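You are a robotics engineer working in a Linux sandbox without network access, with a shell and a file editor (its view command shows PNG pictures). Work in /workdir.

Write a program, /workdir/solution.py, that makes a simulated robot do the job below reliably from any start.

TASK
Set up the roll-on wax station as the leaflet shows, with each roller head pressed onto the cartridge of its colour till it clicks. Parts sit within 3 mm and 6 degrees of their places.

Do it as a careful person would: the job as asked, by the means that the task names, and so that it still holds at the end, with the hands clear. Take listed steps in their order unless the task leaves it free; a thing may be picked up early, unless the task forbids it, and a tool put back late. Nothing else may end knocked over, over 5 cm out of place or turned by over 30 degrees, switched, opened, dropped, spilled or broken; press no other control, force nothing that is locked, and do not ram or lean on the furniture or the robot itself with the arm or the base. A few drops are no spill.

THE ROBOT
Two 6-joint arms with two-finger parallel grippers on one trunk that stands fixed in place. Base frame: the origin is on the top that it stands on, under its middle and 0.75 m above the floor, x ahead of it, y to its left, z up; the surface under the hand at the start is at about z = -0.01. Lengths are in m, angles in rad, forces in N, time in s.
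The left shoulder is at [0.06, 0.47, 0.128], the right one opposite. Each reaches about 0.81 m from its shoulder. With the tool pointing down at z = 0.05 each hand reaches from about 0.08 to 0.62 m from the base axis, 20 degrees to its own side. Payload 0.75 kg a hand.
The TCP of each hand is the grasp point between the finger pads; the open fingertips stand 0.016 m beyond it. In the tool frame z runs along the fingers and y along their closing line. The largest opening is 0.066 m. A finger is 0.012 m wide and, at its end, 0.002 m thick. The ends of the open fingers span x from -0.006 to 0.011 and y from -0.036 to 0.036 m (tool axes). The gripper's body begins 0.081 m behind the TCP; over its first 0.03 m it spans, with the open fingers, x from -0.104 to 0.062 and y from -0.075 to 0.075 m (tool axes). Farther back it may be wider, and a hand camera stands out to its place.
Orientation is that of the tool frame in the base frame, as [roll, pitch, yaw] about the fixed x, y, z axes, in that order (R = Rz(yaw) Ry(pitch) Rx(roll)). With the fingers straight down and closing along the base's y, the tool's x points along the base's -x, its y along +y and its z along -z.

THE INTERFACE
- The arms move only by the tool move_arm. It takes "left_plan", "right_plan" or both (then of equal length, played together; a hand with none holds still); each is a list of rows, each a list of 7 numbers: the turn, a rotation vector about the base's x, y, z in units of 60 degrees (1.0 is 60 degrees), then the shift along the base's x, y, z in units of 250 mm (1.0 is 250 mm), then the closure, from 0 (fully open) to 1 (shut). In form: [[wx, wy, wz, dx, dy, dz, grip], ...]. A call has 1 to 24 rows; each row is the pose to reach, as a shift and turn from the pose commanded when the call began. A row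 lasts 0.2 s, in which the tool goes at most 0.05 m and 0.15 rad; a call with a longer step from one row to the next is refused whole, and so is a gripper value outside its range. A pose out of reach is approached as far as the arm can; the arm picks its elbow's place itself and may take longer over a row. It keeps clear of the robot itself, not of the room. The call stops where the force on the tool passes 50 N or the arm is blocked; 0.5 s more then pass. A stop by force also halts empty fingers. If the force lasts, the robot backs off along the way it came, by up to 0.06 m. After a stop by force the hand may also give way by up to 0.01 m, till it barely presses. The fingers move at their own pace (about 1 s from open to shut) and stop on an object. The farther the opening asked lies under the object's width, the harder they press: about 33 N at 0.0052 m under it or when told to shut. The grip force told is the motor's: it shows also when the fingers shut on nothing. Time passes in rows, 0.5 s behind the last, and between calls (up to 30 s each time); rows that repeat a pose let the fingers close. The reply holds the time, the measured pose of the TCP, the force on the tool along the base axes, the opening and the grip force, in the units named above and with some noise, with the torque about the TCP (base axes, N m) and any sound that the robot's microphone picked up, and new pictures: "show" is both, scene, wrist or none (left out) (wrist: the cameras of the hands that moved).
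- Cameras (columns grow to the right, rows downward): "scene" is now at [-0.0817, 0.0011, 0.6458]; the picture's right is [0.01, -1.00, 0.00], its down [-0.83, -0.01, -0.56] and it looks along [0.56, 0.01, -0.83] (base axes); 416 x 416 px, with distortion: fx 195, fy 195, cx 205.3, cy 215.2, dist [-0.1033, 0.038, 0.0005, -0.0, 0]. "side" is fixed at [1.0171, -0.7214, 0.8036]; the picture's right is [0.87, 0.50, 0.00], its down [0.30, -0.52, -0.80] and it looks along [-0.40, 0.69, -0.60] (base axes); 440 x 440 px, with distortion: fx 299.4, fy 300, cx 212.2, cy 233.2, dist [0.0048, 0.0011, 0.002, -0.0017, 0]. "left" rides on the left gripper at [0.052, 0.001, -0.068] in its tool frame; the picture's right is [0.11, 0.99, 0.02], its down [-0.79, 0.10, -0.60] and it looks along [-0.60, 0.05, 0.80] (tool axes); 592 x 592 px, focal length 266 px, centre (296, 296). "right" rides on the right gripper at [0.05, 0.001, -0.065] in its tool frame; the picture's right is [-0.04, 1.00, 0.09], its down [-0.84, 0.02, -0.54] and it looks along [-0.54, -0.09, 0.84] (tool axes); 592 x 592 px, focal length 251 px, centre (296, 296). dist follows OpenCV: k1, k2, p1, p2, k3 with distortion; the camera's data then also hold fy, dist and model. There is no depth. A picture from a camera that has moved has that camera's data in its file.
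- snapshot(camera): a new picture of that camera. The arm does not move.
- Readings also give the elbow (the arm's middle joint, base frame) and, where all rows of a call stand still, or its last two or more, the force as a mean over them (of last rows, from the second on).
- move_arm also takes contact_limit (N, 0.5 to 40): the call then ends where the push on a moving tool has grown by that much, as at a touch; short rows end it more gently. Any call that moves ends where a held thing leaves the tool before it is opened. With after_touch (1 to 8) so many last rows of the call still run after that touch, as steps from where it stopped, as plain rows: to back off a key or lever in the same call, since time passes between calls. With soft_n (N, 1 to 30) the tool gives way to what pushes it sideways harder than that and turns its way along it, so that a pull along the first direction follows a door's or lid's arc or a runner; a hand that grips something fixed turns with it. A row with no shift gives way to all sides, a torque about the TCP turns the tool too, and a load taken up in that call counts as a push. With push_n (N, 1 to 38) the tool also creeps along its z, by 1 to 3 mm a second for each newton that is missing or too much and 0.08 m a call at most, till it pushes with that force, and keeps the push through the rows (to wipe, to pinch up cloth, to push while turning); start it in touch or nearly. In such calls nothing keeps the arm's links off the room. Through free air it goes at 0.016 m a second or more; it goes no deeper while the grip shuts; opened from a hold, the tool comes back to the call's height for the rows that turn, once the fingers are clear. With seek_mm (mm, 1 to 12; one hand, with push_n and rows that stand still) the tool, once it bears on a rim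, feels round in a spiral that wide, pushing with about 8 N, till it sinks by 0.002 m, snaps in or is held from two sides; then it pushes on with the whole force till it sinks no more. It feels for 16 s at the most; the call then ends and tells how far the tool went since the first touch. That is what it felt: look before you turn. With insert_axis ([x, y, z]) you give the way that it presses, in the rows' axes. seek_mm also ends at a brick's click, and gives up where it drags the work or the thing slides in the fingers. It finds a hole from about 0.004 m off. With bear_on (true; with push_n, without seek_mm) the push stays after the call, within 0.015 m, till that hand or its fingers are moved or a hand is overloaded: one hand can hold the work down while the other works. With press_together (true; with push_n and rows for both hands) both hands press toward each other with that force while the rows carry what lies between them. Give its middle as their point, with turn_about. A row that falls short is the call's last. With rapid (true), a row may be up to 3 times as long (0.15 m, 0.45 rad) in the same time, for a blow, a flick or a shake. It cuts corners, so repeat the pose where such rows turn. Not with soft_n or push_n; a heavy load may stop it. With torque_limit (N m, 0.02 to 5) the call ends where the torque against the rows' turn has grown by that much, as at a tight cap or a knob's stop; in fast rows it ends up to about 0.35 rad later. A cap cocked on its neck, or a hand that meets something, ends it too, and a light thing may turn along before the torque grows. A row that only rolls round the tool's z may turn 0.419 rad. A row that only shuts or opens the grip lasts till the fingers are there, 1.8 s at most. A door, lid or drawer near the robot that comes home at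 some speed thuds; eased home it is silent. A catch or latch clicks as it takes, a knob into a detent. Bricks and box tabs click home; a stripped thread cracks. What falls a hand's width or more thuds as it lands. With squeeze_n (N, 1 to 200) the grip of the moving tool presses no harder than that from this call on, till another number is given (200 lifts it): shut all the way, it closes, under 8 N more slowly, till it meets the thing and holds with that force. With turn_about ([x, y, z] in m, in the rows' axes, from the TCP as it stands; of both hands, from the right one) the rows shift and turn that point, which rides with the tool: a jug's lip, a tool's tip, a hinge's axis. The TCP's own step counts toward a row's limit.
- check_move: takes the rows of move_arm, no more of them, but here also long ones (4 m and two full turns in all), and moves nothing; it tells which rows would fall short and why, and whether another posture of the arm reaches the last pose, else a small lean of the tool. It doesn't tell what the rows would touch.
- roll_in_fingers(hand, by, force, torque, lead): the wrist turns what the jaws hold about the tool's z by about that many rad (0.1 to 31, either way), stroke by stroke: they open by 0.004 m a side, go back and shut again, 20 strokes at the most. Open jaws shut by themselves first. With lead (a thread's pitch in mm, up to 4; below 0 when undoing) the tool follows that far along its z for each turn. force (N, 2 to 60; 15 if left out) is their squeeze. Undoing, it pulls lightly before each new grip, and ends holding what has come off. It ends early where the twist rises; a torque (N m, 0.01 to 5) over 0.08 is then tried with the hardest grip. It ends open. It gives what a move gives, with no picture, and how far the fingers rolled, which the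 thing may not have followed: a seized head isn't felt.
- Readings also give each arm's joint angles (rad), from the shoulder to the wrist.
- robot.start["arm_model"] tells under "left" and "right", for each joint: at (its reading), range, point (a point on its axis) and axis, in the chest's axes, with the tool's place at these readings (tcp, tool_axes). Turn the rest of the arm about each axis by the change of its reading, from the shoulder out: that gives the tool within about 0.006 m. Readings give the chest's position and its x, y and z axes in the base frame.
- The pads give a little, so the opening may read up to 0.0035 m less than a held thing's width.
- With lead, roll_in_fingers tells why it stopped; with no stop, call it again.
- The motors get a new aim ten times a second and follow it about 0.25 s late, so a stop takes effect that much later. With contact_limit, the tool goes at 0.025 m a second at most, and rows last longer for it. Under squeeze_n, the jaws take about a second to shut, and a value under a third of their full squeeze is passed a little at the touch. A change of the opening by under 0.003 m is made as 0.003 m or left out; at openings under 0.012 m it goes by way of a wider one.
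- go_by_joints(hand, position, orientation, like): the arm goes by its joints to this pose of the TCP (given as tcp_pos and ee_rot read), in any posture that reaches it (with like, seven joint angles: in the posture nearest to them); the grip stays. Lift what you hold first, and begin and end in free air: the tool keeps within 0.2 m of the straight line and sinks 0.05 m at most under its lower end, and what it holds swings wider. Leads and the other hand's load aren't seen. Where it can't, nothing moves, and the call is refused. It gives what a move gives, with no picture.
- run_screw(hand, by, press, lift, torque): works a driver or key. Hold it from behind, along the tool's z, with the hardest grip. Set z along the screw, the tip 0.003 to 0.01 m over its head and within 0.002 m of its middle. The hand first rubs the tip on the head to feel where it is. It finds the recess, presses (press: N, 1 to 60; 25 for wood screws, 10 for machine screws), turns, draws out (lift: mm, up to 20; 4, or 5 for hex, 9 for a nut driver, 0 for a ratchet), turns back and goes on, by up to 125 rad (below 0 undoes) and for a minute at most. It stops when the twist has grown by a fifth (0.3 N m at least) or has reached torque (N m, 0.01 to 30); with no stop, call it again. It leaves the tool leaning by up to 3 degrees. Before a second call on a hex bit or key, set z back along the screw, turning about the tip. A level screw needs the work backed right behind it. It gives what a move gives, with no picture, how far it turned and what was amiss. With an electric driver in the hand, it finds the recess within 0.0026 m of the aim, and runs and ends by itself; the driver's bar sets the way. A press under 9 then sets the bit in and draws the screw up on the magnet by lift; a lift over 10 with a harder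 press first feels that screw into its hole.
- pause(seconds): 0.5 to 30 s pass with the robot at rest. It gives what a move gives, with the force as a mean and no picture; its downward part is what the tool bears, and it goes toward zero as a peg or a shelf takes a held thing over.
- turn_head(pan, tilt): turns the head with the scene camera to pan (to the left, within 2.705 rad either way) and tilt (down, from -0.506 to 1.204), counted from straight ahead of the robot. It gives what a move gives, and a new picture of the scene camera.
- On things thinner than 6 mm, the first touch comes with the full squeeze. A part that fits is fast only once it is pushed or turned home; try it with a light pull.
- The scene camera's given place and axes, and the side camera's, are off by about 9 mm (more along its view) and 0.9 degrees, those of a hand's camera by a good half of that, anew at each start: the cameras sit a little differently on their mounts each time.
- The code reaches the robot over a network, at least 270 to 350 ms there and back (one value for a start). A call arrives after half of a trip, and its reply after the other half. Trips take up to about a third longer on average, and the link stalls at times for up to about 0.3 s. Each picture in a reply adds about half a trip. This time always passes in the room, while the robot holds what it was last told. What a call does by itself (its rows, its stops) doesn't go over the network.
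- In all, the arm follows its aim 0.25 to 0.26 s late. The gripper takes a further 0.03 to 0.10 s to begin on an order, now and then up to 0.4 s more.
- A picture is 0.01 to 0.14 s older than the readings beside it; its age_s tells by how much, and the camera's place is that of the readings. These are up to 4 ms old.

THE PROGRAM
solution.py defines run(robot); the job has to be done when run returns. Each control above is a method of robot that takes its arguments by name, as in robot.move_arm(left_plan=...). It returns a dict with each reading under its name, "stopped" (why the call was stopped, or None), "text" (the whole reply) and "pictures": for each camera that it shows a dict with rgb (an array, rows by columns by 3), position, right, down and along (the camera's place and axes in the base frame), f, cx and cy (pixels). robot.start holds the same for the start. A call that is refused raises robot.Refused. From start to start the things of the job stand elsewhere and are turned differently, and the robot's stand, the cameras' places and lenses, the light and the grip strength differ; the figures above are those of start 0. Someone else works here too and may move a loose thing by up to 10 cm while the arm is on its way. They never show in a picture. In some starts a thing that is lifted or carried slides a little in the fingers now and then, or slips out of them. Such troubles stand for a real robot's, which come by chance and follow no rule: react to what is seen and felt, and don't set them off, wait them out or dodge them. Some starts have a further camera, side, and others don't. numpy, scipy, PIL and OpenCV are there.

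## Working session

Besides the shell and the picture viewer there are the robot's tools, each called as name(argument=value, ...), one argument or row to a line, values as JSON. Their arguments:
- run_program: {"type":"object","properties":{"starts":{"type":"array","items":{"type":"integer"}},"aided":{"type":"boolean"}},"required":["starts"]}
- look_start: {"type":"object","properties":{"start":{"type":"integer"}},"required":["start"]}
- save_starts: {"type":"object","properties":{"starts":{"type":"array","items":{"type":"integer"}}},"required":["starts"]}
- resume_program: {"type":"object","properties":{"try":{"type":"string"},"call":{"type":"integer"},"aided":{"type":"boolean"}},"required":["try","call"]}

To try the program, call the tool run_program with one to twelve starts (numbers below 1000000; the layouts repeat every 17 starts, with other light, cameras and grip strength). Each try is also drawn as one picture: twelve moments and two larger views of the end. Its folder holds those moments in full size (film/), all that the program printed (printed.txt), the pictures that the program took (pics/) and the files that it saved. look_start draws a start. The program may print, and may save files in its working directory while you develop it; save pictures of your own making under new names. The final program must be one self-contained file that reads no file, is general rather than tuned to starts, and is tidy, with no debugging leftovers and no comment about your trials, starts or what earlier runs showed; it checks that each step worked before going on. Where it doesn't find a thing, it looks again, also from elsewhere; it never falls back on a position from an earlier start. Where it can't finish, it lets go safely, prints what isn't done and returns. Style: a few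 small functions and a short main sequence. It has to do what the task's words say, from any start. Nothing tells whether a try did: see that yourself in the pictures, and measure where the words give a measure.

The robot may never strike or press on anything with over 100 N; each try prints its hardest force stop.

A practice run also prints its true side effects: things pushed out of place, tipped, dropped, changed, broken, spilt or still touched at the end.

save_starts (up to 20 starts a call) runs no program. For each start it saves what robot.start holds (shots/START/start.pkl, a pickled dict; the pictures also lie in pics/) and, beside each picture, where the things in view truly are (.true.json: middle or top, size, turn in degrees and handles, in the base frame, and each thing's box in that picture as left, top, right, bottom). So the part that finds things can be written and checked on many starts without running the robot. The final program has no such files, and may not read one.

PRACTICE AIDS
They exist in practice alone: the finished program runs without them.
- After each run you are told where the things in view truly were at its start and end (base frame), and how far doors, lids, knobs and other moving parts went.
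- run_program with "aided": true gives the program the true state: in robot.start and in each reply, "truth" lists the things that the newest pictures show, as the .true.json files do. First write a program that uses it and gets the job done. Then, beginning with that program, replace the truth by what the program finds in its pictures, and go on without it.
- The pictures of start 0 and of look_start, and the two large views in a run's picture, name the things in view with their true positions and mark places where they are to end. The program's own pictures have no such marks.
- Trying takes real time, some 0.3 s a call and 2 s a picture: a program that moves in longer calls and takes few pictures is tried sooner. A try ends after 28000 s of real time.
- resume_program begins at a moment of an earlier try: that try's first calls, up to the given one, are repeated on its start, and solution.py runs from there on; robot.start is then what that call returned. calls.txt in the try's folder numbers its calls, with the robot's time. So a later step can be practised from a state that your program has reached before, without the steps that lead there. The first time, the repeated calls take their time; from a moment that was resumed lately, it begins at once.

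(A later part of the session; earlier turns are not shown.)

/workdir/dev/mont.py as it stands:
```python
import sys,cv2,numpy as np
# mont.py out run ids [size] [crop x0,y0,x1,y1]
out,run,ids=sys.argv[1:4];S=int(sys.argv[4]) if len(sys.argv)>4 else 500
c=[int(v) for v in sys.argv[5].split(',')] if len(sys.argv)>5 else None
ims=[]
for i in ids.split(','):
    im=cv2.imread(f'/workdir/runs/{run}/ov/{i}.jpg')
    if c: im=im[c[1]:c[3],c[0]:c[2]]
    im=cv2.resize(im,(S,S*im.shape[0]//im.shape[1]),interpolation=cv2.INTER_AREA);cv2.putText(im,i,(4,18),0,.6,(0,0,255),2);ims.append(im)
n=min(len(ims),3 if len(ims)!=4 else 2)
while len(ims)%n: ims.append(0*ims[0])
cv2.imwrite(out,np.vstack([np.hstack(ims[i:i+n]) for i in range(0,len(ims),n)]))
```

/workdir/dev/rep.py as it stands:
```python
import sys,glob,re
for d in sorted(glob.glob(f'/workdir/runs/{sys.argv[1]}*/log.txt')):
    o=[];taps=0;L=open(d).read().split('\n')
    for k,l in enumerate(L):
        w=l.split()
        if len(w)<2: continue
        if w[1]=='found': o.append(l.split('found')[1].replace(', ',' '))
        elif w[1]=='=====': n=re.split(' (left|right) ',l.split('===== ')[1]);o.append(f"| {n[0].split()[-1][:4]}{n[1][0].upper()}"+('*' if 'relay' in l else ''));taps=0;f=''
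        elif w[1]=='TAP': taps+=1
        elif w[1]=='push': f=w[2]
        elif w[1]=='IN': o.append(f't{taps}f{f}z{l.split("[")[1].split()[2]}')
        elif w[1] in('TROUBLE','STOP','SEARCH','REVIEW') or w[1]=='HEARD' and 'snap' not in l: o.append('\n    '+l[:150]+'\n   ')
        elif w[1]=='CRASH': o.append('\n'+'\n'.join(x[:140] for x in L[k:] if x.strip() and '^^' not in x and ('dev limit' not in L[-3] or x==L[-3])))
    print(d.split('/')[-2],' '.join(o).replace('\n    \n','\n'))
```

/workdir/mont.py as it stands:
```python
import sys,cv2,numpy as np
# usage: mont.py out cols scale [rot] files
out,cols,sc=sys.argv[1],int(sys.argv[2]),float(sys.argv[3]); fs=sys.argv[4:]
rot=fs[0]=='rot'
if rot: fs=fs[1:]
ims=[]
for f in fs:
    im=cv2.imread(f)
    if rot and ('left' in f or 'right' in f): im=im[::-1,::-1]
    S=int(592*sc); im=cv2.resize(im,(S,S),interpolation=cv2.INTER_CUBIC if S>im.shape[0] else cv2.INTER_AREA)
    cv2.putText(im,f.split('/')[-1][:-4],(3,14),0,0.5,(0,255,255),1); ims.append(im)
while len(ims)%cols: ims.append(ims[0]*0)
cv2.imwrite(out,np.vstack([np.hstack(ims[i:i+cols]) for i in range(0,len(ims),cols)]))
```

```bash
cd /workdir && cat > dev/expo.py <<'E'
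import glob,cv2,numpy as np,os,re
D={}
for d in glob.glob('/workdir/shots/*')+glob.glob('/workdir/runs/*'):
    s=int(re.findall(r'(?:start|shots/)(\d+)',d)[0])
    if s in D or not os.path.exists(d+'/pics/000_left.png') or 'resum' in d: continue
    r=[]
    for c in ('left','right','scene'):
        im=cv2.imread(f'{d}/pics/000_{c}.png')
        if im is None: r+=[0,0,0];continue
        g=im.min(2)
        r+=[round(100*(g>248).mean()),round(im.mean()),round(np.percentile(im.mean(2),90))]
    D[s]=r
print(len(D))
for s,r in sorted(D.items(),key=lambda x:-x[1][0])[:16]: print(s,s%17,r)
print()
for s,r in sorted(D.items(),key=lambda x:-x[1][3])[:10]: print(s,s%17,r)
print()
for s,r in sorted(D.items(),key=lambda x:min(x[1][2],x[1][5]))[:8]: print(s,s%17,r)
E
python3 dev/expo.py
```

```text
79
47 13 [30, 174, 255, 0, 106, 185, 0, 124, 188]
51 0 [28, 155, 255, 0, 156, 244, 0, 97, 172]
34 0 [9, 143, 248, 0, 119, 199, 0, 128, 188]
1037 0 [7, 137, 232, 0, 132, 213, 6, 162, 249]
9 9 [5, 152, 244, 0, 126, 199, 1, 138, 238]
19 2 [3, 138, 225, 0, 125, 200, 0, 115, 184]
1028 8 [2, 135, 229, 0, 125, 205, 0, 126, 192]
6 6 [2, 125, 199, 0, 121, 206, 0, 110, 170]
1034 14 [2, 128, 205, 1, 133, 233, 0, 118, 183]
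15 15 [2, 136, 207, 0, 129, 223, 0, 117, 176]
43 9 [2, 147, 233, 5, 149, 240, 0, 126, 207]
48 14 [2, 145, 228, 0, 123, 191, 1, 138, 228]
3 3 [1, 123, 200, 0, 142, 217, 1, 130, 201]
1039 2 [1, 145, 229, 0, 128, 190, 0, 116, 183]
1009 6 [1, 130, 206, 0, 118, 203, 0, 136, 206]
1019 16 [1, 135, 234, 0, 90, 187, 0, 123, 194]

1016 13 [0, 110, 179, 13, 154, 254, 0, 130, 197]
7 7 [0, 143, 221, 12, 169, 253, 2, 155, 244]
8 8 [1, 141, 237, 6, 140, 216, 1, 129, 197]
13 13 [1, 133, 206, 5, 147, 246, 0, 122, 191]
43 9 [2, 147, 233, 5, 149, 240, 0, 126, 207]
1034 14 [2, 128, 205, 1, 133, 233, 0, 118, 183]
1010 7 [1, 134, 227, 1, 142, 234, 0, 110, 187]
40 6 [1, 141, 213, 1, 133, 222, 0, 117, 181]
3 3 [1, 123, 200, 0, 142, 217, 1, 130, 201]
1039 2 [1, 145, 229, 0, 128, 190, 0, 116, 183]

1030 10 [0, 86, 137, 0, 103, 163, 0, 100, 154]
1033 13 [0, 80, 138, 0, 72, 139, 0, 108, 170]
0 0 [0, 97, 168, 0, 83, 143, 0, 107, 167]
1015 12 [1, 131, 225, 0, 79, 145, 0, 108, 169]
1036 16 [0, 83, 145, 0, 125, 219, 0, 110, 176]
1000 14 [0, 110, 177, 0, 80, 148, 0, 131, 189]
1017 14 [0, 100, 163, 0, 84, 153, 0, 95, 146]
17 0 [0, 115, 187, 0, 87, 158, 0, 109, 167]
```

```bash
cd /workdir && awk '$1>=440 && $1<=660' runs/028_start47/log.txt | cut -c1-200
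```

```text
450   fit yellow cartridge [0.09 -0.46 0.19 0.05 -0.04 -0.06] 0.80 0.80 [55] #35
450   fit yellow cartridge [-0.18 -0.03 0.02 0.01 -0.04 -0.26] 0.86 0.86 [72 55] #36
456 at grip [-0.26 0.25 -0.14 0.09 0.23 -0.02]
458 gripped 0.0221 0.0231 21.7 [-0.45 -0.06 -0.13 -0.05 0.21 -0.08]
461   fit yellow cartridge [-0.14 -0.13 0.14 -0.22 -0.54 -0.04] 0.83 0.83 [26] #37
472   fit yellow cartridge [-0.07 -0.01 -0.04 -0.09 0.04 0.07] 0.84 0.84 [26] #38
472   fit dock [-0.01 -0.11 -0.01 -0 0 -0.18] 0.67 0.67 [7] #39
472   track warmer [0 0.15 -0 -0.01 -0 -0] [4.9] [5] #40
479 TAP cartridge 0 [0 0] [-0.4 -0.13 -4.3 0.04 0.17 -0.08] [3.2 6.5 2.3] droop 0.0 0.0221 21.8
481 push 3 [-2.3 0.52 76.6 0.09 0.73 0.02] [2.0 2.3 10.2] [0 0]
483 push 7 [0.38 -0.9 76.3 -0.05 0.28 0.13] [-0.1 0.8 11.1] [-0 -0.19]
484 push 11 [0.5 -1.3 76.3 -0.01 0.22 0.26] [-0.1 0.8 14.7] [0.42 0.05]
486 push 15 [2.1 -2.4 75.8 -0.25 -0.28 0.36] [-1.2 1.2 17.5] [1.1 0.34]
488 push 16 [2.3 -2.1 75.6 -0.4 -0.69 0.65] [-1.5 -2.8 17.0] [2.3 0.99]
490 push 18 [2.8 -2.1 75.6 -0.52 -0.87 0.8] [-2.3 -3.5 17.9] [3.1 1.4]
491 push 22 [8.0 -1.3 68.5 -0.86 -1.9 0.67] [-2.0 -2.9 21.1] [3.7 1.8]
494 push 21 [5.2 -0.78 55.2 -0.83 -1.6 0.45] [-0.8 -0.2 23.6] [4.0 4.4]
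496 push 21 [1.9 -1.3 37.8 -0.94 -1.3 0.65] [1.3 1.0 24.1] [3.9 5.5]
498 push 21 [1.6 -1.4 21.2 -0.84 -1.2 0.78] [0.3 -0.5 24.5] [3.9 5.5]
501 push 21 [0.85 -2.3 4.2 -1.0 -0.88 0.59] [1.0 -0.1 23.3] [3.9 5.5]
502 push 21 [0.63 -2.1 3.3 -1.0 -0.88 0.59] [1.3 1.0 24.7] [3.9 5.5]
504 push 25 [3.6 -2.1 -3.5 -1.0 -1.7 0.69] [1.4 2.2 24.3] [3.9 5.3]
506 push 24 [3.2 -1.9 -3.8 -1.0 -1.6 0.59] [0.6 0.3 26.5] [3.9 5.3]
507 push 28 [3.0 -1.9 -4.0 -1.0 -1.5 0.71] [0.5 0.4 30.9] [3.9 5.3]
531   fit dock [0.24 -0.44 -0.09 -0.03 0.02 0.1] 0.78 0.78 [18 21 55] #41
531   track warmer [-0.52 -0.09 0.19 -0.03 -0.02 0.41] [32.4 29.4 29.5] [39 57 41] #42
531   fit yellow cartridge [2.8 0.2 74.8 -0.01 1.9 -0.87] 0.35 0.62 [46 58 59] #43
531 IN PLACE yellow cartridge [1.0 0.21 74.8 -0.01 1.9 -0.87] 0.62
531 TROUBLE yellow cartridge it has not come home in its place
538 ===== PRESS yellow cartridge left direct 0
549   fit yellow cartridge [-0.36 0.12 0.01 -0 -0.01 -0.09] 0.41 0.41 [31] #44
560 push 3 [-1.2 -1.0 67.6 -0.26 0.4 0.01] [4.2 -5.7 2.1] [0 0]
562 push 3 [-1.1 -1.1 47.7 -0.28 0.38 0.04] [2.9 -4.6 1.0] [0.05 -0.03]
565 push 3 [-0.74 -0.69 24.2 -0.3 0.37 0.15] [2.9 -5.1 1.6] [0.08 -0.05]
568 push 3 [-1.1 -1.3 1.1 -0.18 0.2 0.26] [1.3 -0.7 0.9] [0.08 -0.05]
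570 push 3 [-0.22 -0.4 -3.6 -0.07 0.2 0.3] [0.2 -0.5 0.8] [0.24 -0.18]
572 push 7 [-2.5 -2.2 -11.6 -0.46 0.66 0.25] [0.5 -0.5 1.0] [0.24 -0.18]
590   fit dock [-0.57 0.44 0.02 -0.02 -0.02 0.02] 0.76 0.76 [87 46 27] #45
590   track warmer [0.4 0.54 0.42 0 0.01 -0.17] [41.8 32.1 15.4] [46 41 25] #46
590   fit yellow cartridge [-0 -0.59 1.3 0.03 -0.03 -0.41] 0.36 0.36 [55 58 48] #47
590 IN PLACE yellow cartridge [0.03 -0.56 1.3 0.03 -0.03 -0.41] 0.36
590 TROUBLE yellow cartridge it is not seen to sit in its place after it was pressed
609   fit dock [0.89 -0.22 -0.08 0.02 0 0.1] 0.79 0.79 [46 52 39] #48
609   track warmer [0.09 0.01 0.46 0.02 0.07 0.3] [55.8 42.1 59.9] [75 58 72] #49
609   fit yellow cartridge [-2.8 1.6 13.2 0.16 -2.4 -0.14] 0.34 0.40 [65 80 55] #50
609 IN PLACE yellow cartridge [-0.58 1.7 13.3 0.16 -2.4 -0.14] 0.4
653 SEARCH NEAR yellow cartridge [0.33 0.08 0.17] (array([0.43, 0.04, 0.02]), array([0.02, 1, -0.02]), 76)
653 TROUBLE yellow cartridge neither hand can get at it
```

```bash
cd /workdir && python3 dev/mont.py v/m.png 028_start47 38,43,44,47 700; ls runs/028_start47/*.pkl | tr '\n' ' '
```

```text
runs/028_start47/near_653.pkl runs/028_start47/place_216.pkl runs/028_start47/place_287.pkl runs/028_start47/place_360.pkl runs/028_start47/place_425.pkl runs/028_start47/place_531.pkl runs/028_start47/place_590.pkl runs/028_start47/place_609.pkl runs/028_start47/scene.pkl runs/028_start47/survey.pkl 
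```

View /workdir/v/m.png

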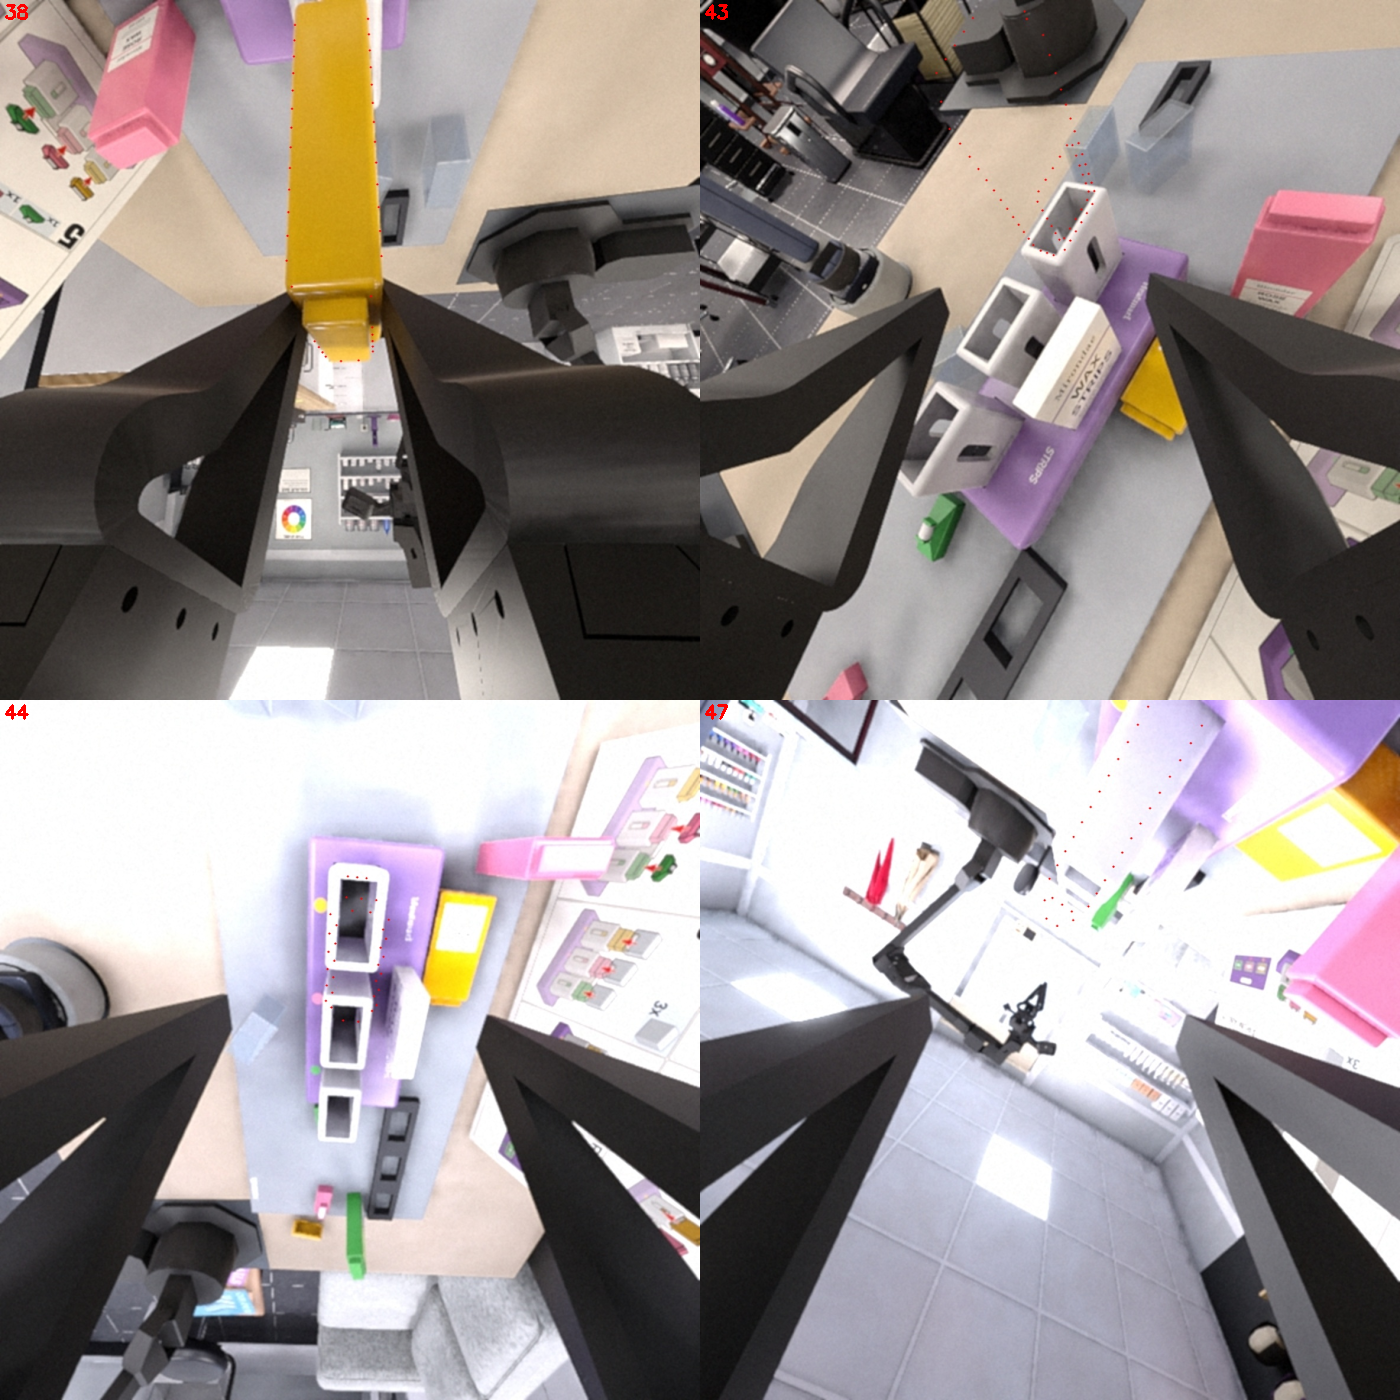

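```bash
cd /workdir && cat dev/pushes.py; python3 dev/pushes.py 028 cartridge; python3 dev/pushes.py 021 cartridge;  python3 dev/pushes.py 019 cartridge; ls runs/028_start47/film
```

```text
import sys,glob,re
run,kind=sys.argv[1:3]
for d in sorted(glob.glob(f'/workdir/runs/{run}*/log.txt')):
    on=False
    for l in open(d):
        w=l.replace('[',' ').replace(']',' ').split()
        if len(w)<2: continue
        if w[1]=='=====':
            on=kind in l and 'direct' in l
            if on: print('\n'+d.split('start')[1].split('/')[0],'L' if ' left ' in l else 'R',f'tilt{float(w[-1]):.0f}',end=': ')
        elif on and w[1]=='TAP': print(f'T{float(w[8]):.1f}',end=' ')
        elif on and w[1]=='push': print(f'{float(w[5]):.0f}/{float(w[11]):.0f}',end=' ')
print()

47 R tilt36: T-4.3 77/10 76/11 76/15 76/18 76/17 76/18 68/21 55/24 38/24 21/24 4/23 3/25 -4/24 -4/26 -4/31 
47 L tilt0: 68/2 48/1 24/2 1/1 -4/1 -12/1 
48 L tilt6: T-3.9 77/8 76/5 76/14 76/17 76/20 76/24 74/25 70/25 62/27 50/26 33/26 17/27 4/28 4/28 1/26 -0/28 -0/29 -1/33 -3/33 -3/35 -4/38 
48 R tilt18: T-3.6 77/12 77/10 77/17 76/18 76/23 75/23 75/22 73/23 71/23 67/28 64/28 56/29 41/28 22/29 1/29 -1/28 -1/29 -3/32 -3/34 -3/36 
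48 R tilt6: T-3.8 77/11 77/11 77/14 74/15 70/18 63/19 51/19 34/18 20/19 4/19 3/18 0/18 0/18 0/22 
49 R tilt24: T-3.0 T-3.1 75/11 75/12 73/12 72/12 68/17 63/17 55/17 38/16 18/16 1/18 1/18 1/20 
49 R tilt6: T1.1 T0.8 T0.6 79/7 79/6 76/12 75/12 71/13 70/15 63/12 54/16 33/14 9/15 5/22 5/27 5/26 5/29 5/29 4/32 4/36 4/38 1/38 1/38 1/39 
49 R tilt6: T-3.5 71/8 65/7 56/9 40/8 23/7 5/7 3/8 0/10 0/9 0/15 
50 R tilt48: 
50 L tilt1: T-3.1 T-3.4 74/8 73/9 67/10 61/12 54/11 46/11 31/12 10/12 1/14 1/17 0/20 
50 R tilt12: T-3.1 T-3.1 73/12 69/11 68/8 65/10 62/11 52/11 36/13 13/12 1/16 1/15 1/21 1/23 
50 R tilt6: T-3.7 71/9 68/9 64/11 58/9 50/10 40/10 26/11 11/10 6/10 0/9 0/14 0/16 
59 R tilt30: T-4.2 77/12 76/13 75/13 69/13 68/15 58/9 47/15 24/14 3/14 -0/16 -0/17 -0/20 
59 R tilt12: T-4.1 73/4 69/6 61/6 46/6 24/6 4/6 0/8 0/12 -0/16 
59 R tilt6: T-4.0 78/10 76/9 76/12 70/12 61/12 42/13 19/12 0/14 0/12 0/18 

40 R tilt18: T-3.4 T-3.1 74/5 74/7 71/11 71/10 64/12 61/14 50/12 36/14 12/14 1/19 1/19 1/20 
40 R tilt12: T-3.1 T-2.8 76/10 76/9 75/13 71/15 65/17 53/17 36/17 18/17 3/18 3/17 1/20 1/21 1/24 
40 R tilt0: T-3.6 75/12 75/12 72/12 66/17 57/16 42/17 25/16 7/16 3/16 0/19 0/20 0/25 
43 R tilt30: T0.3 T-1.1 72/2 69/5 57/6 40/6 18/5 1/8 1/8 1/13 1/15 
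43 R tilt18: T-0.9 T-0.9 T-3.3 74/7 71/7 67/8 65/9 57/7 45/8 23/10 2/8 1/13 1/15 1/17 
43 R tilt6: T-3.9 70/5 64/7 55/7 41/6 25/6 9/7 4/7 1/8 1/12 1/17 
45 R tilt30: T-4.3 73/4 71/6 66/8 61/9 52/8 34/8 14/9 1/8 1/9 -0/11 -0/16 -0/20 
45 R tilt12: T-4.3 73/7 69/7 68/8 65/6 58/8 49/8 29/7 8/8 0/10 0/13 0/16 
45 R tilt6: T-5.0 73/10 70/9 67/11 64/11 60/12 54/11 46/10 32/12 16/11 3/11 3/12 -1/12 -1/12 -1/16 
46 R tilt30: T-3.1 T-3.3 80/5 80/9 80/16 80/15 80/19 80/19 79/27 78/26 73/26 73/28 70/24 69/28 62/25 53/28 33/29 9/29 1/30 1/36 1/36 
46 R tilt12: T3.0 T-0.9 T-1.4 82/5 82/3 82/14 82/18 82/20 82/21 82/26 78/24 76/29 74/24 70/27 66/28 62/27 56/28 49/28 37/28 18/28 3/34 3/30 3/39 3/37 3/42 
46 R tilt6: T-3.7 80/12 80/9 80/14 77/17 72/17 62/16 43/18 25/17 7/18 1/18 1/21 1/25 

15 R tilt24: T-3.2 T-3.5 75/8 75/9 75/15 74/14 70/17 68/19 64/16 57/20 43/20 23/20 2/20 1/22 0/28 0/29 
15 R tilt6: T-3.4 T-3.5 75/9 75/7 75/14 75/17 75/21 74/22 72/26 71/25 67/26 62/28 51/28 32/29 12/28 1/29 0/28 0/34 
15 R tilt6: T-4.0 74/14 74/12 74/18 74/19 74/22 74/24 69/24 60/27 46/26 28/27 11/28 2/27 0/32 0/31 0/37 
21 R tilt30: T-3.6 78/11 77/8 71/10 71/11 64/9 60/14 47/10 22/14 0/18 0/18 0/19 
21 R tilt18: T-3.1 T-2.9 79/9 79/7 79/14 79/14 79/22 78/24 78/24 75/28 72/30 68/31 62/30 48/30 29/30 9/29 1/32 1/37 1/38 
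21 R tilt6: T-3.8 78/13 78/10 78/16 76/17 73/18 68/19 59/19 45/19 29/18 12/19 4/19 1/21 1/26 1/26 
24 R tilt30: T-3.9 79/12 79/7 79/16 79/17 78/21 78/19 78/20 75/20 70/26 69/23 64/20 59/26 44/24 27/24 5/26 -0/26 -0/31 -1/35 
24 R tilt18: T-4.1 79/11 79/8 75/12 74/12 67/12 61/14 44/13 18/12 0/15 0/14 0/16 
24 R tilt6: 
00_0s.png
01_26s.png
02_51s.png
03_79s.png
04_111s.png
05_177s.png
06_241s.png
07_302s.png
08_384s.png
09_472s.png
10_590s.png
11_702s.png
```

```bash
cd /workdir && awk '$1>=120 && $1<=600' runs/028_start49/log.txt | grep -v "fit dock" | cut -c1-170
```

```text
125 found [88, 81, 83, 78, 88, 78, 83, 82, 79, 79, 79, 77, 77]
125 dots {'yellow': array([32,  0,  0]), 'pink': array([ 0, 36,  0]), 'green': array([ 0,  0, 20])}
125 ===== carton left direct cost 2.0 width 0.017 tilt [23.8 23.9]
166   fit carton [0.01 -0.1 0.17 0.01 0.04 0.02] 0.93 0.93 [48] #0
166   fit carton [0.07 0.05 0.36 -0.03 0.05 0.06] 0.86 0.86 [60 48] #1
170 at grip [0.35 0.44 -0.16 0.07 -0.18 0.04]
172 gripped 0.0163 0.0167 3.6 [-0.95 -0.05 -2.4 0.1 0.16 -0.31]
175   fit carton [-2.9 0.2 -10.8 -0.15 -1.7 0.01] 0.66 0.71 [32] #2
180   fit carton [0.2 0 0.21 0.17 0.36 -0.06] 0.75 0.75 [26] #3
188   fit carton [-5.7 0.1 12.4 0.37 16.9 -0.19] 0.57 0.70 [28] #5
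188 TAP carton 0 [0 0] [6.9 -0.14 -8.2 0.12 -16.3 0.25] [4.5 -7.8 3.2] droop 0.0 0.0167 1.9
198 push 3 [0.9 1.3 5.1 0.2 -0.39 -0.43] [4.1 -5.3 2.0] [0 0]
198   fit carton [-8.7 -0.29 -1.7 -0.23 16.6 0.09] 0.55 0.77 [17] #6
208 push 3 [4.9 1.2 1.0 0.04 -0.59 -0.09] [0.4 -0.9 1.8] [0.95 3.2]
208   fit carton [-4.8 -0.1 5.0 -0.06 17.6 0.13] 0.55 0.68 [15] #7
218 push 3 [-1.3 -0.39 10.2 -2.4 0.97 -0.77] [0.5 -2.7 13.2] [1.7 5.3]
218   fit carton [-1.5 -0.16 -3.5 -0.05 7.1 0.03] 0.43 0.63 [16] #8
222 push 4 [0.48 -3.0 22.8 -2.9 0.76 -0.68] [-8.6 7.0 18.2] [2.7 3.9]
222   fit carton [-6.7 0.52 9.3 0.13 9.0 -0.5] 0.31 0.42 [20] #9
222   fit carton [-3.7 0.08 -6.2 0.05 46.8 0.06] 0.31 0.54 [12] #10
225   fit carton [6.9 -0.01 -7.8 -0.01 -7.8 0.03] 0.51 0.56 [7] #11
225   fit carton [6.9 -0.01 -7.8 -0.01 -7.8 0.03] 0.51 0.56 [2] #12
225 TROUBLE carton it tipped in the fingers when it was pushed
237   fit carton [7.2 -0.02 -7.2 -0.02 -7.2 -0.03] 0.27 0.58 [2] #13
241   fit carton [-7.1 -0.14 -7.2 -0.14 -7.1 -0.12] 0.38 0.56 [0] #14
241   fit carton [-0 0.02 7.7 0.05 44.1 -0.01] 0.38 0.57 [0] #15
257 put down [-0.19 -0.63 -1.1 -0.44 0.09 -0.05] [-2.3 3.3 1.6]
266 ===== carton left relay [0.15 0.14] lean 90 cost 9.5 width 0.017 tilt [5.9 6.1]
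297   fit carton [-2.7 -2.4 0.08 -0 0 0.06] 0.46 0.47 [36] #16
297 TROUBLE carton it is no longer where it was seen
348 SEARCH NEAR carton [0.14 0.09 0.03] (array([0.12, 0.08, 0.03]), array([-1, -0, 0]), 77)
348 ===== carton left relay [0.14 0.23] lean 90 cost 11.0 width 0.017 tilt [24.2 24.0]
366 REVIEW lost cover [0.26] [72] #17
432 SEARCH NEAR cover [0.32 0.17 0.03] (array([0.33, 0.17, 0.03]), array([0, -0, 1]), 76)
432 ===== carton left relay [0.14 0.23] lean 90 cost 11.0 width 0.017 tilt [24.2 24.0]
469   fit carton [-0.23 -0.09 -0.03 0 -0 0.04] 0.92 0.92 [31] #18
469   fit carton [-0.75 -0.25 -0.35 -0.01 0.01 0.01] 0.90 0.90 [78 31] #19
474 at grip [-0.08 -0.52 -0.22 -0.29 -0.06 -0.02]
476 gripped 0.0163 0.0167 2.6 [-0.45 -0.76 -0.18 -0.44 -0 -0.08]
479   fit carton [-0.04 -0.09 0.15 -0.03 0.17 -0.06] 0.87 0.87 [29] #20
482   fit carton [-0.03 -0.02 0.09 0.02 0.03 -0.05] 0.85 0.85 [22] #21
486   fit carton [-0.01 -0.05 0.12 -0.02 0.04 -0.03] 0.85 0.85 [26] #22
488 put down [1.0 -0.36 -0.63 -0.36 -0.15 0.04] [1.0 -0.6 5.2]
494 ===== carton left direct cost 5.9 width 0.017 tilt [42.0 47.9]
507 REVIEW lost cover [0.24] [64] #23
560 SEARCH NEAR cover [0.25 0.17 0.03] (array([0.27, 0.17, 0.03]), array([0, 0, 1]), 73)
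560 ===== carton left direct cost 5.9 width 0.017 tilt [42.0 47.9]
588   fit carton [0.38 -0.08 0.15 0 0 -0.28] 0.91 0.91 [32] #24
588   fit carton [0.34 -0.13 0.48 -0.04 0.01 -0] 0.93 0.93 [66 32] #25
593 at grip [-0.55 -0.56 0.27 0.02 -0.09 0.07]
595 gripped 0.0163 0.0167 4.5 [0.58 0.19 -0.98 -0.08 -0.12 0.07]
597   fit carton [-0.07 -0.09 -0.01 -0.1 -0.04 0.01] 0.91 0.91 [22] #26
```

```bash
cd /workdir && awk '$1>=1850' runs/028_start49/log.txt | grep -v "fit dock" | cut -c1-130 | awk '/TAP|push|=====|TROU|IN PL|gripp/ || NR%3==0'
```

```text
1878 at grip [0.83 -1.1 1.3 -0.16 -0.06 0.01]
1880 gripped 0.0281 0.0279 16.0 [1.1 -0.85 1.1 -0.14 -0.19 -0.13]
1887   fit cover [-0.08 0.08 -0.12 0.07 0.28 0.02] 0.82 0.82 [22] #172
1897 TAP cover 0 [0 0] [-1.6 -2.4 3.0 -0.56 0.64 -0.14] [2.9 -4.9 4.1] droop 0.0 0.0281 15.9
1898   fit cover [-0.14 -0.04 -0.02 0.05 -0.01 0.07] 0.84 0.84 [20] #175
1907 TAP cover 1 [-0 0] [-2.5 -2.2 3.0 -0.48 0.79 -0.05] [2.7 -4.8 4.2] droop 0.0 0.0281 15.9
1908   fit cover [0.71 -0.07 0.25 0.02 -1.4 0.06] 0.77 0.78 [21] #178
1916 TAP cover 2 [0 -0] [-3.2 -2.4 2.0 -0.55 0.77 -0.17] [3.2 -5.9 3.1] droop 0.0 0.0281 16.6
1918   fit cover [0.03 0.02 -0.16 0.01 -0.14 0.05] 0.89 0.89 [23] #181
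1926 TAP cover 3 [0 0] [-3.0 -2.0 1.9 -0.59 0.68 -0.42] [4.0 -5.9 3.2] droop 0.0 0.0281 16.1
1928 push 3 [-1.7 -0.33 32.0 -0.04 0.28 -0.35] [-2.3 4.1 2.2] [0 0]
1929 push 5 [-1.7 -0.49 32.0 -0.09 0.22 -0.27] [-0.2 0.5 6.1] [-0.07 0.41]
1933   fit cover [0.13 0 -0.08 0.02 0.07 0] 0.89 0.89 [22] #185
1941 TAP cover 4 [-0.59 -0.1] [-3.8 -1.2 2.2 -0.42 0.78 -0.04] [3.1 -6.5 3.4] droop 0.0 0.0281 15.9
1943   fit cover [0.02 -0.01 -0.01 0.01 -0.07 0] 0.91 0.91 [22] #188
1951 TAP cover 5 [0.72 -0.46] [-2.6 -2.3 1.7 -0.62 0.72 0.06] [4.3 -6.4 3.1] droop 0.0 0.0281 15.9
1953 push 3 [-2.4 -0.28 32.2 -0.29 0.43 -0.15] [-2.9 6.5 2.7] [0 0]
1954 push 5 [-2.4 0.45 32.0 0.01 0.26 -0.36] [-1.0 2.9 4.2] [0.03 0.8]
1958   fit cover [0.1 0 -0.01 -0.01 0.05 0.01] 0.85 0.85 [21] #192
1966 TAP cover 6 [-0.27 1.0] [-3.4 -1.2 1.7 -0.48 0.93 0.1] [2.8 -6.2 2.7] droop 0.0 0.0281 15.4
1968   fit cover [-0.01 -0.01 -0.01 -0.02 0 0.03] 0.89 0.89 [25] #195
1976 TAP cover 7 [-0.55 -1.1] [-4.1 -2.6 2.5 -0.36 0.9 -0.56] [2.4 -5.0 1.5] droop 0.0 0.0281 16.0
1977   fit cover [0.02 -0 -0.05 0.01 -0.05 0.03] 0.86 0.86 [24] #198
1985 TAP cover 8 [1.3 0.46] [-1.9 -1.9 1.8 -0.46 0.78 -0.09] [3.0 -5.3 3.7] droop 0.0 0.0281 15.8
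1987 push 3 [-1.7 -0.92 32.2 -0.03 0.19 -0.29] [-0.7 0.8 3.1] [0 0]
1989 push 5 [-0.7 -0.15 32.0 0.21 -0.04 -0.3] [-1.3 0.8 3.9] [-0.31 0.57]
1992   fit cover [0.07 0.01 0 -0 0.08 -0.01] 0.88 0.88 [25] #202
2000 TAP cover 9 [-1.4 0.56] [-4.4 -0.07 2.5 -0.47 0.48 -0.5] [2.9 -5.8 2.7] droop 0.0 0.0281 15.9
2002   fit cover [-0.07 -0.02 0.03 -0.04 -0.08 -0.04] 0.87 0.87 [23] #205
2010 TAP cover 10 [0.67 -1.4] [-2.9 -2.2 1.5 -0.33 0.86 -0.19] [2.8 -5.4 2.9] droop 0.0 0.0281 16.3
2012 push 3 [-1.8 -0.3 32.0 -0.34 0.43 -0.29] [-3.1 6.6 2.6] [0 0]
2014 push 5 [-1.8 0.03 31.9 -0 0.13 -0.38] [-1.4 2.1 3.9] [0.02 0.41]
2017   fit cover [0.09 -0 -0.08 -0 0.01 0.03] 0.88 0.88 [26] #209
2025 TAP cover 11 [0.51 1.6] [-2.2 -0.57 -1 -0.49 0.38 -0.12] [2.7 -6.1 1.0] droop 0.0 0.0281 16.1
2027 push 3 [0.42 -0.48 19.9 0.34 -0.86 -0.2] [-3.0 6.0 -1.8] [0 0]
2029 push 3 [0.21 -0.39 6.9 0.16 -0.91 -0.52] [3.1 -5.1 0.7] [-0.03 0.01]
2031 push 3 [-2.1 -1.6 0.65 0.09 0.02 -0.21] [1.4 -0.4 8.5] [-0.03 0.02]
2033 push 3 [-0.25 -0.96 0.8 -0.01 0.01 -0.11] [3.3 -6.5 3.0] [-0.79 1.1]
2035 push 5 [0.24 -0.7 0.6 -0.03 -0.01 -0.4] [1.1 -0.6 5.0] [-0.91 1.1]
2058   fit cover [0.26 0.71 0.34 0.06 -0.16 -0.38] 0.80 0.80 [66 57 72] #214
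2058 IN PLACE cover [0.33 0.74 0.34 0.06 -0.16 -0.38] 0.8
2058 ===== cover left direct cost 1.7 width 0.028 tilt [12.0 12.1]
2073   fit cover [0.36 -0.64 -0.12 -0 -0.02 0.13] 0.79 0.79 [53] #215
2091 gripped 0.0281 0.0279 15.3 [0.28 0.29 1.3 -0.01 -0.05 -0.23]
2097   track warmer [0.36 0.06 0.06 -0 0.01 -0.02] [17.1] [21] #220
2107 TAP cover 0 [0 0] [-2.1 -2.4 2.1 -0.63 0.74 -0.24] [2.7 -5.2 4.3] droop 0.0 0.0281 15.3
2108   track warmer [0.4 -0.04 0.07 -0.02 0.03 0.05] [21.0] [22] #223
2117 TAP cover 1 [-0 0] [-2.3 -3.0 2.1 -0.62 0.61 -0.2] [1.7 -4.1 4.2] droop 0.0 0.0281 15.4
2118   track warmer [0.46 0.05 0.06 -0.01 0.03 -0.04] [21.2] [22] #226
2126 TAP cover 2 [0 -0] [-2.4 -1.7 2.5 -0.5 0.76 -0.17] [2.3 -5.2 4.5] droop 0.0 0.0281 15.0
2128   track warmer [0.4 0.11 0.07 -0.02 0.03 -0.02] [20.3] [21] #229
2136 TAP cover 3 [0 0] [-2.5 -2.1 2.6 -0.56 0.77 -0.03] [2.5 -2.4 3.7] droop 0.0 0.0281 15.1
2138 push 3 [-1.1 -1.1 31.9 -0.47 0.44 -0.24] [-3.5 5.2 2.7] [0 0]
2140 push 5 [-1.7 -0.6 31.7 0.08 0.02 -0.25] [-3.2 5.1 3.9] [-0.06 0.08]
2141 push 5 [-0.97 -0.22 31.7 -0.13 0.24 -0.12] [2.8 -5.6 4.3] [-0.27 0.71]
2145   fit cover [0.09 0.03 -0.29 0.07 0.05 -0.04] 0.88 0.88 [36] #231
2153 TAP cover 4 [-0.59 -0.1] [-1.7 -2.7 2.4 -0.55 0.38 -0.14] [2.9 -5.6 4.7] droop 0.0 0.0281 15.3
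2154   fit cover [0.01 0.03 -0.09 0.01 -0.07 -0.06] 0.83 0.83 [37] #234
2162 TAP cover 5 [0.72 -0.46] [-2.3 -2.0 2.6 -0.44 0.81 -0.52] [3.1 -4.6 4.1] droop 0.0 0.0281 15.6
2164 push 3 [-2.0 -0.89 32.5 -0.28 0.32 -0.51] [-2.0 3.2 4.0] [0 0]
2166 push 5 [-1.5 0.07 32.1 -0.17 0.2 -0.49] [0.1 1.8 5.1] [-0.2 0.65]
2170   fit cover [-0.02 -0.05 0.13 -0.04 0.2 0.08] 0.85 0.85 [39] #238
2178 TAP cover 6 [-0.27 1.0] [-2.4 -1.7 2.4 -0.85 0.72 -0.24] [2.5 -4.5 5.1] droop 0.0 0.0281 14.6
2179   fit cover [-0.12 0.16 -1.1 -0.04 -3.1 -0.04] 0.79 0.79 [39] #241
2188 TAP cover 7 [-0.55 -1.1] [-3.1 -3.0 3.4 -0.78 0.83 -0.09] [2.5 -5.4 3.6] droop 0.0 0.0281 15.4
2189   fit cover [-0.02 0.04 0.13 0.02 0.22 -0.12] 0.78 0.78 [39] #244
2197 TAP cover 8 [1.3 0.46] [-2.0 -0.74 3.1 -0.47 1.1 -0.42] [0.2 -0.9 2.2] droop 0.0 0.0281 15.2
2199   fit cover [-0.19 0.02 -0.27 -0.02 0.29 -0.07] 0.79 0.79 [37] #247
2207 TAP cover 9 [-1.4 0.56] [-3.9 -1.3 1.9 -0.54 0.61 -0.44] [3.1 -4.8 3.2] droop 0.0 0.0281 15.2
2209 push 3 [-1.3 -1.2 30.8 -0.21 0.23 -0.29] [-3.7 5.5 3.2] [0 0]
2210 push 5 [0.84 -0.57 23.9 0.18 -0.65 -0.12] [-0.2 -0.7 1.0] [-0.32 0.4]
2212 push 4 [-1.0 -0.12 18.7 -0.2 0.37 -0.28] [2.5 -5.1 3.7] [-0.32 0.4]
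2214 push 4 [-1.9 -0.77 17.6 -0.36 0.66 -0.21] [2.6 -3.5 6.9] [-0.32 0.4]
2216 push 5 [-0.32 0.16 18.0 -0.09 0.25 -0.28] [-0.2 0.8 -0.9] [-0.43 0.79]
2217 push 5 [-0.17 -0.19 18.0 -0.2 0.26 -0.24] [-0.6 0.5 1.4] [-0.43 0.79]
2219   fit cover [0.42 -0.13 1.1 -0.11 6.5 0.18] 0.58 0.81 [36] #250
2219 TROUBLE cover it tipped in the fingers when it was pushed
2236   fit cover [-0.05 -0.05 -0.12 -0.07 0.15 0.12] 0.85 0.85 [41] #252
2248 ===== cover left direct cost 1.8 width 0.028 tilt [11.9 12.0]
2262   fit cover [2.3 -1.5 -0.2 -0 -0 1.5] 0.36 0.50 [53] #253
2262 TROUBLE cover it is no longer where it was seen
2315 ===== cover left direct cost 2.8 width 0.028 tilt [30.1 30.0]
2346 at grip [0.3 0.59 0.5 0.16 0.31 -0.05]
2349 gripped 0.0281 0.0279 15.6 [0.81 0.88 0.96 0.33 0.12 -0.1]
2360   fit cover [0.22 0.18 -0.15 -0.03 0.28 0.09] 0.85 0.85 [21] #257
2370 TAP cover 0 [0 0] [3.3 1.9 1.5 0.42 -0.91 -0.34] [0.4 0.4 7.4] droop 0.0 0.0281 15.7
2372   fit cover [0.42 0.06 0.08 0.09 -0.1 0] 0.88 0.88 [24] #260
2380 TAP cover 1 [-0 0] [3.3 1.6 1.3 0.57 -0.72 -0.43] [0.8 0.7 4.2] droop 0.0 0.0281 16.0
2381   fit cover [0.01 -0.03 -0.01 0.03 -0.05 0.01] 0.91 0.91 [26] #263
2389 TAP cover 2 [0 -0] [3.9 1.5 1.1 0.23 -1.0 0.1] [-0.3 1.6 5.9] droop 0.0 0.0281 15.4
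2391 push 3 [1.5 1.3 31.3 0.25 -0.53 -0.01] [-3.1 5.8 3.6] [0 0]
2392 push 5 [1.7 0.73 31.2 0 -0.41 -0.18] [-0.7 1.6 5.1] [-0.31 0.33]
2396   fit cover [0.07 -0 0.03 0.05 0.03 -0.01] 0.89 0.89 [24] #267
  File "/workdir/src/h_skills.py", line 335, in advance
    LOG("TAP", part.kind, count, aside[:2] / MM, FOOT(arm, part, mouth @ shift(-aside)), arm.read("wrist_force"), "droop", round(a
    if LIMIT[0]<0 or t>LIMIT[1]: LIMIT[:]=99,1e9;raise RuntimeError(f'dev limit {a}')
RuntimeError: dev limit ('TAP', 'cover', 3, array([0., 0.]), array([ 1.22,  1.55, -3.36,  0.14, -0.06, -0.15]), array([ 0.6, -0.1,
```

```bash
cd /workdir && for r in 017 018 019 021 026 028; do python3 dev/rep.py $r; done | grep -oE "(cart|warm|head|cove)[LR] t[0-9]+" | sed 's/[LR] / /' | sort | uniq -c | awk '{printf "%s %s:%s, ",$2,$3,$1}'; python3 dev/mont.py v/m.png 028_start49 1,2,3,5,6,7 590
```

```text
cart t0:1, cart t1:61, cart t2:16, cart t3:4, cart t4:1, cove t0:1, cove t1:29, cove t12:1, cove t2:8, cove t3:4, cove t4:2, head t1:1, head t2:10, head t3:38, head t4:2, warm t1:53, warm t2:7, 
```

View /workdir/v/m.png

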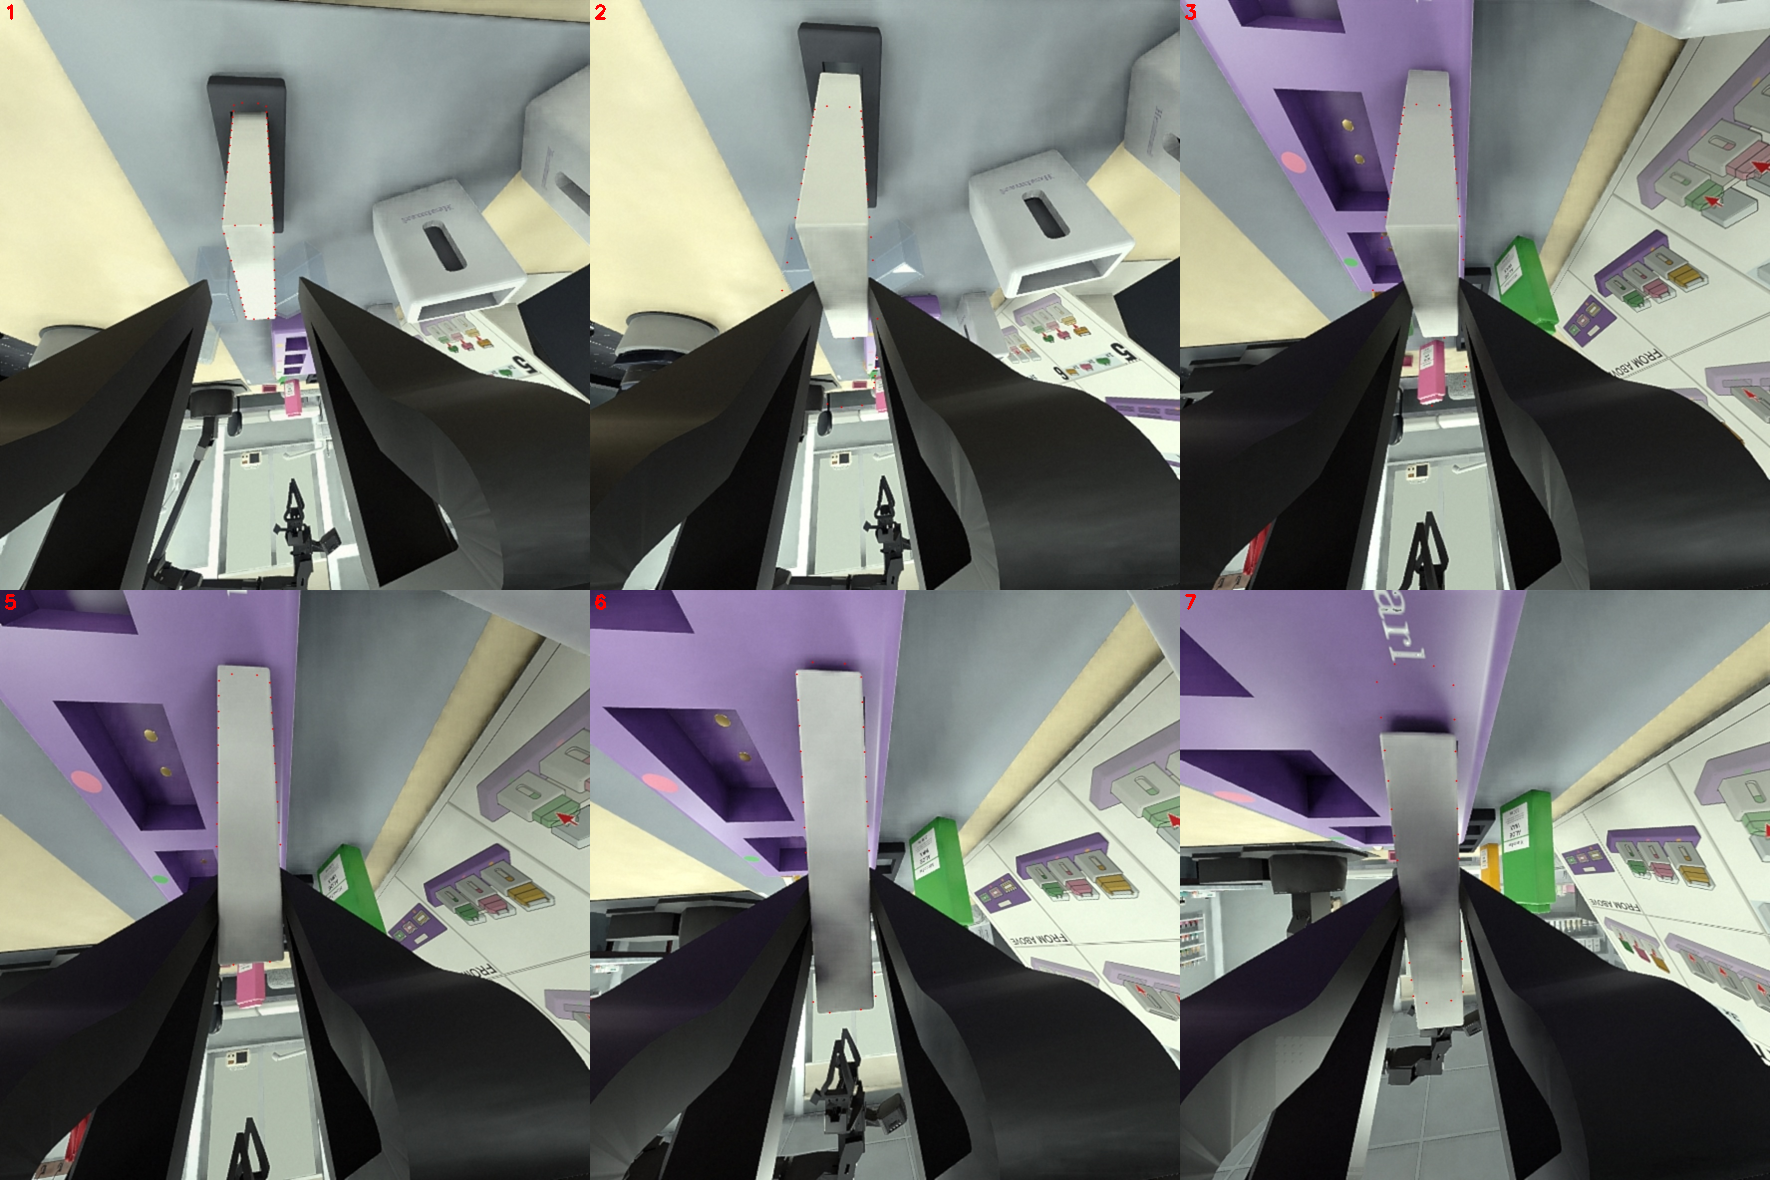

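```bash
cd /workdir && for d in runs/*/ih; do echo -n "$d:$(ls $d | wc -l) "; done; echo; ls dev; grep -B3 -A1 "dock is not where" runs/028_start50/log.txt | cut -c1-160; cat runs/028_start49/pics/$(ls runs/028_start49/pics | grep left.json | sed -n 20p); sed -n 100,104p runs/028_start49/calls.txt
```

```text
runs/019_start15/ih:86 runs/019_start21/ih:90 runs/019_start24/ih:27 
__pycache__
build.py
cal.py
crops.py
det.py
detall.sh
devsol.py
dims.py
dims2.py
drawblocks.py
e1.py
ed.py
evdrops.py
evdrops2.py
evneg.py
exp_insert.py
exp_tight.py
expo.py
fitkin.py
ihlist.py
ihtest.py
kin.py
lib.py
mem.py
mkdrops.py
mkneg.py
mock.py
mont.py
probe_grip.py
pushes.py
rep.py
repic.py
sfm.py
slides.py
survopt.py
sv.py
t.py
540   fit yellow cartridge [-0.18 -0.17 -0.08 0.11 0.08 -0.16] 0.84 0.84 [20] #40
548   fit yellow cartridge [0.07 0.08 0.02 -0.06 -0.07 0.07] 0.90 0.90 [17] #41
548   fit dock [-0 0 -0 0 -0 0] 0.50 0.50 [0] #42
548 TROUBLE yellow cartridge the dock is not where it was seen
558   fit yellow cartridge [-0.04 -0.05 -0.02 0.06 -0.18 -0.06] 0.85 0.85 [24] #43
{"position": [0.3676, 0.0058, 0.1541], "right": [0.9808, -0.0283, 0.193], "down": [-0.174, -0.5732, 0.8008], "along": [0.088, -0.819, -0.5671], "f": 235.7, "cx": 296.0, "cy": 296.0, "age_s": 0.117}100 256.8 s move_arm
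101 258.5 s move_arm
102 260.2 s move_arm
103 262.9 s move_arm
104 264.5 s move_arm
```

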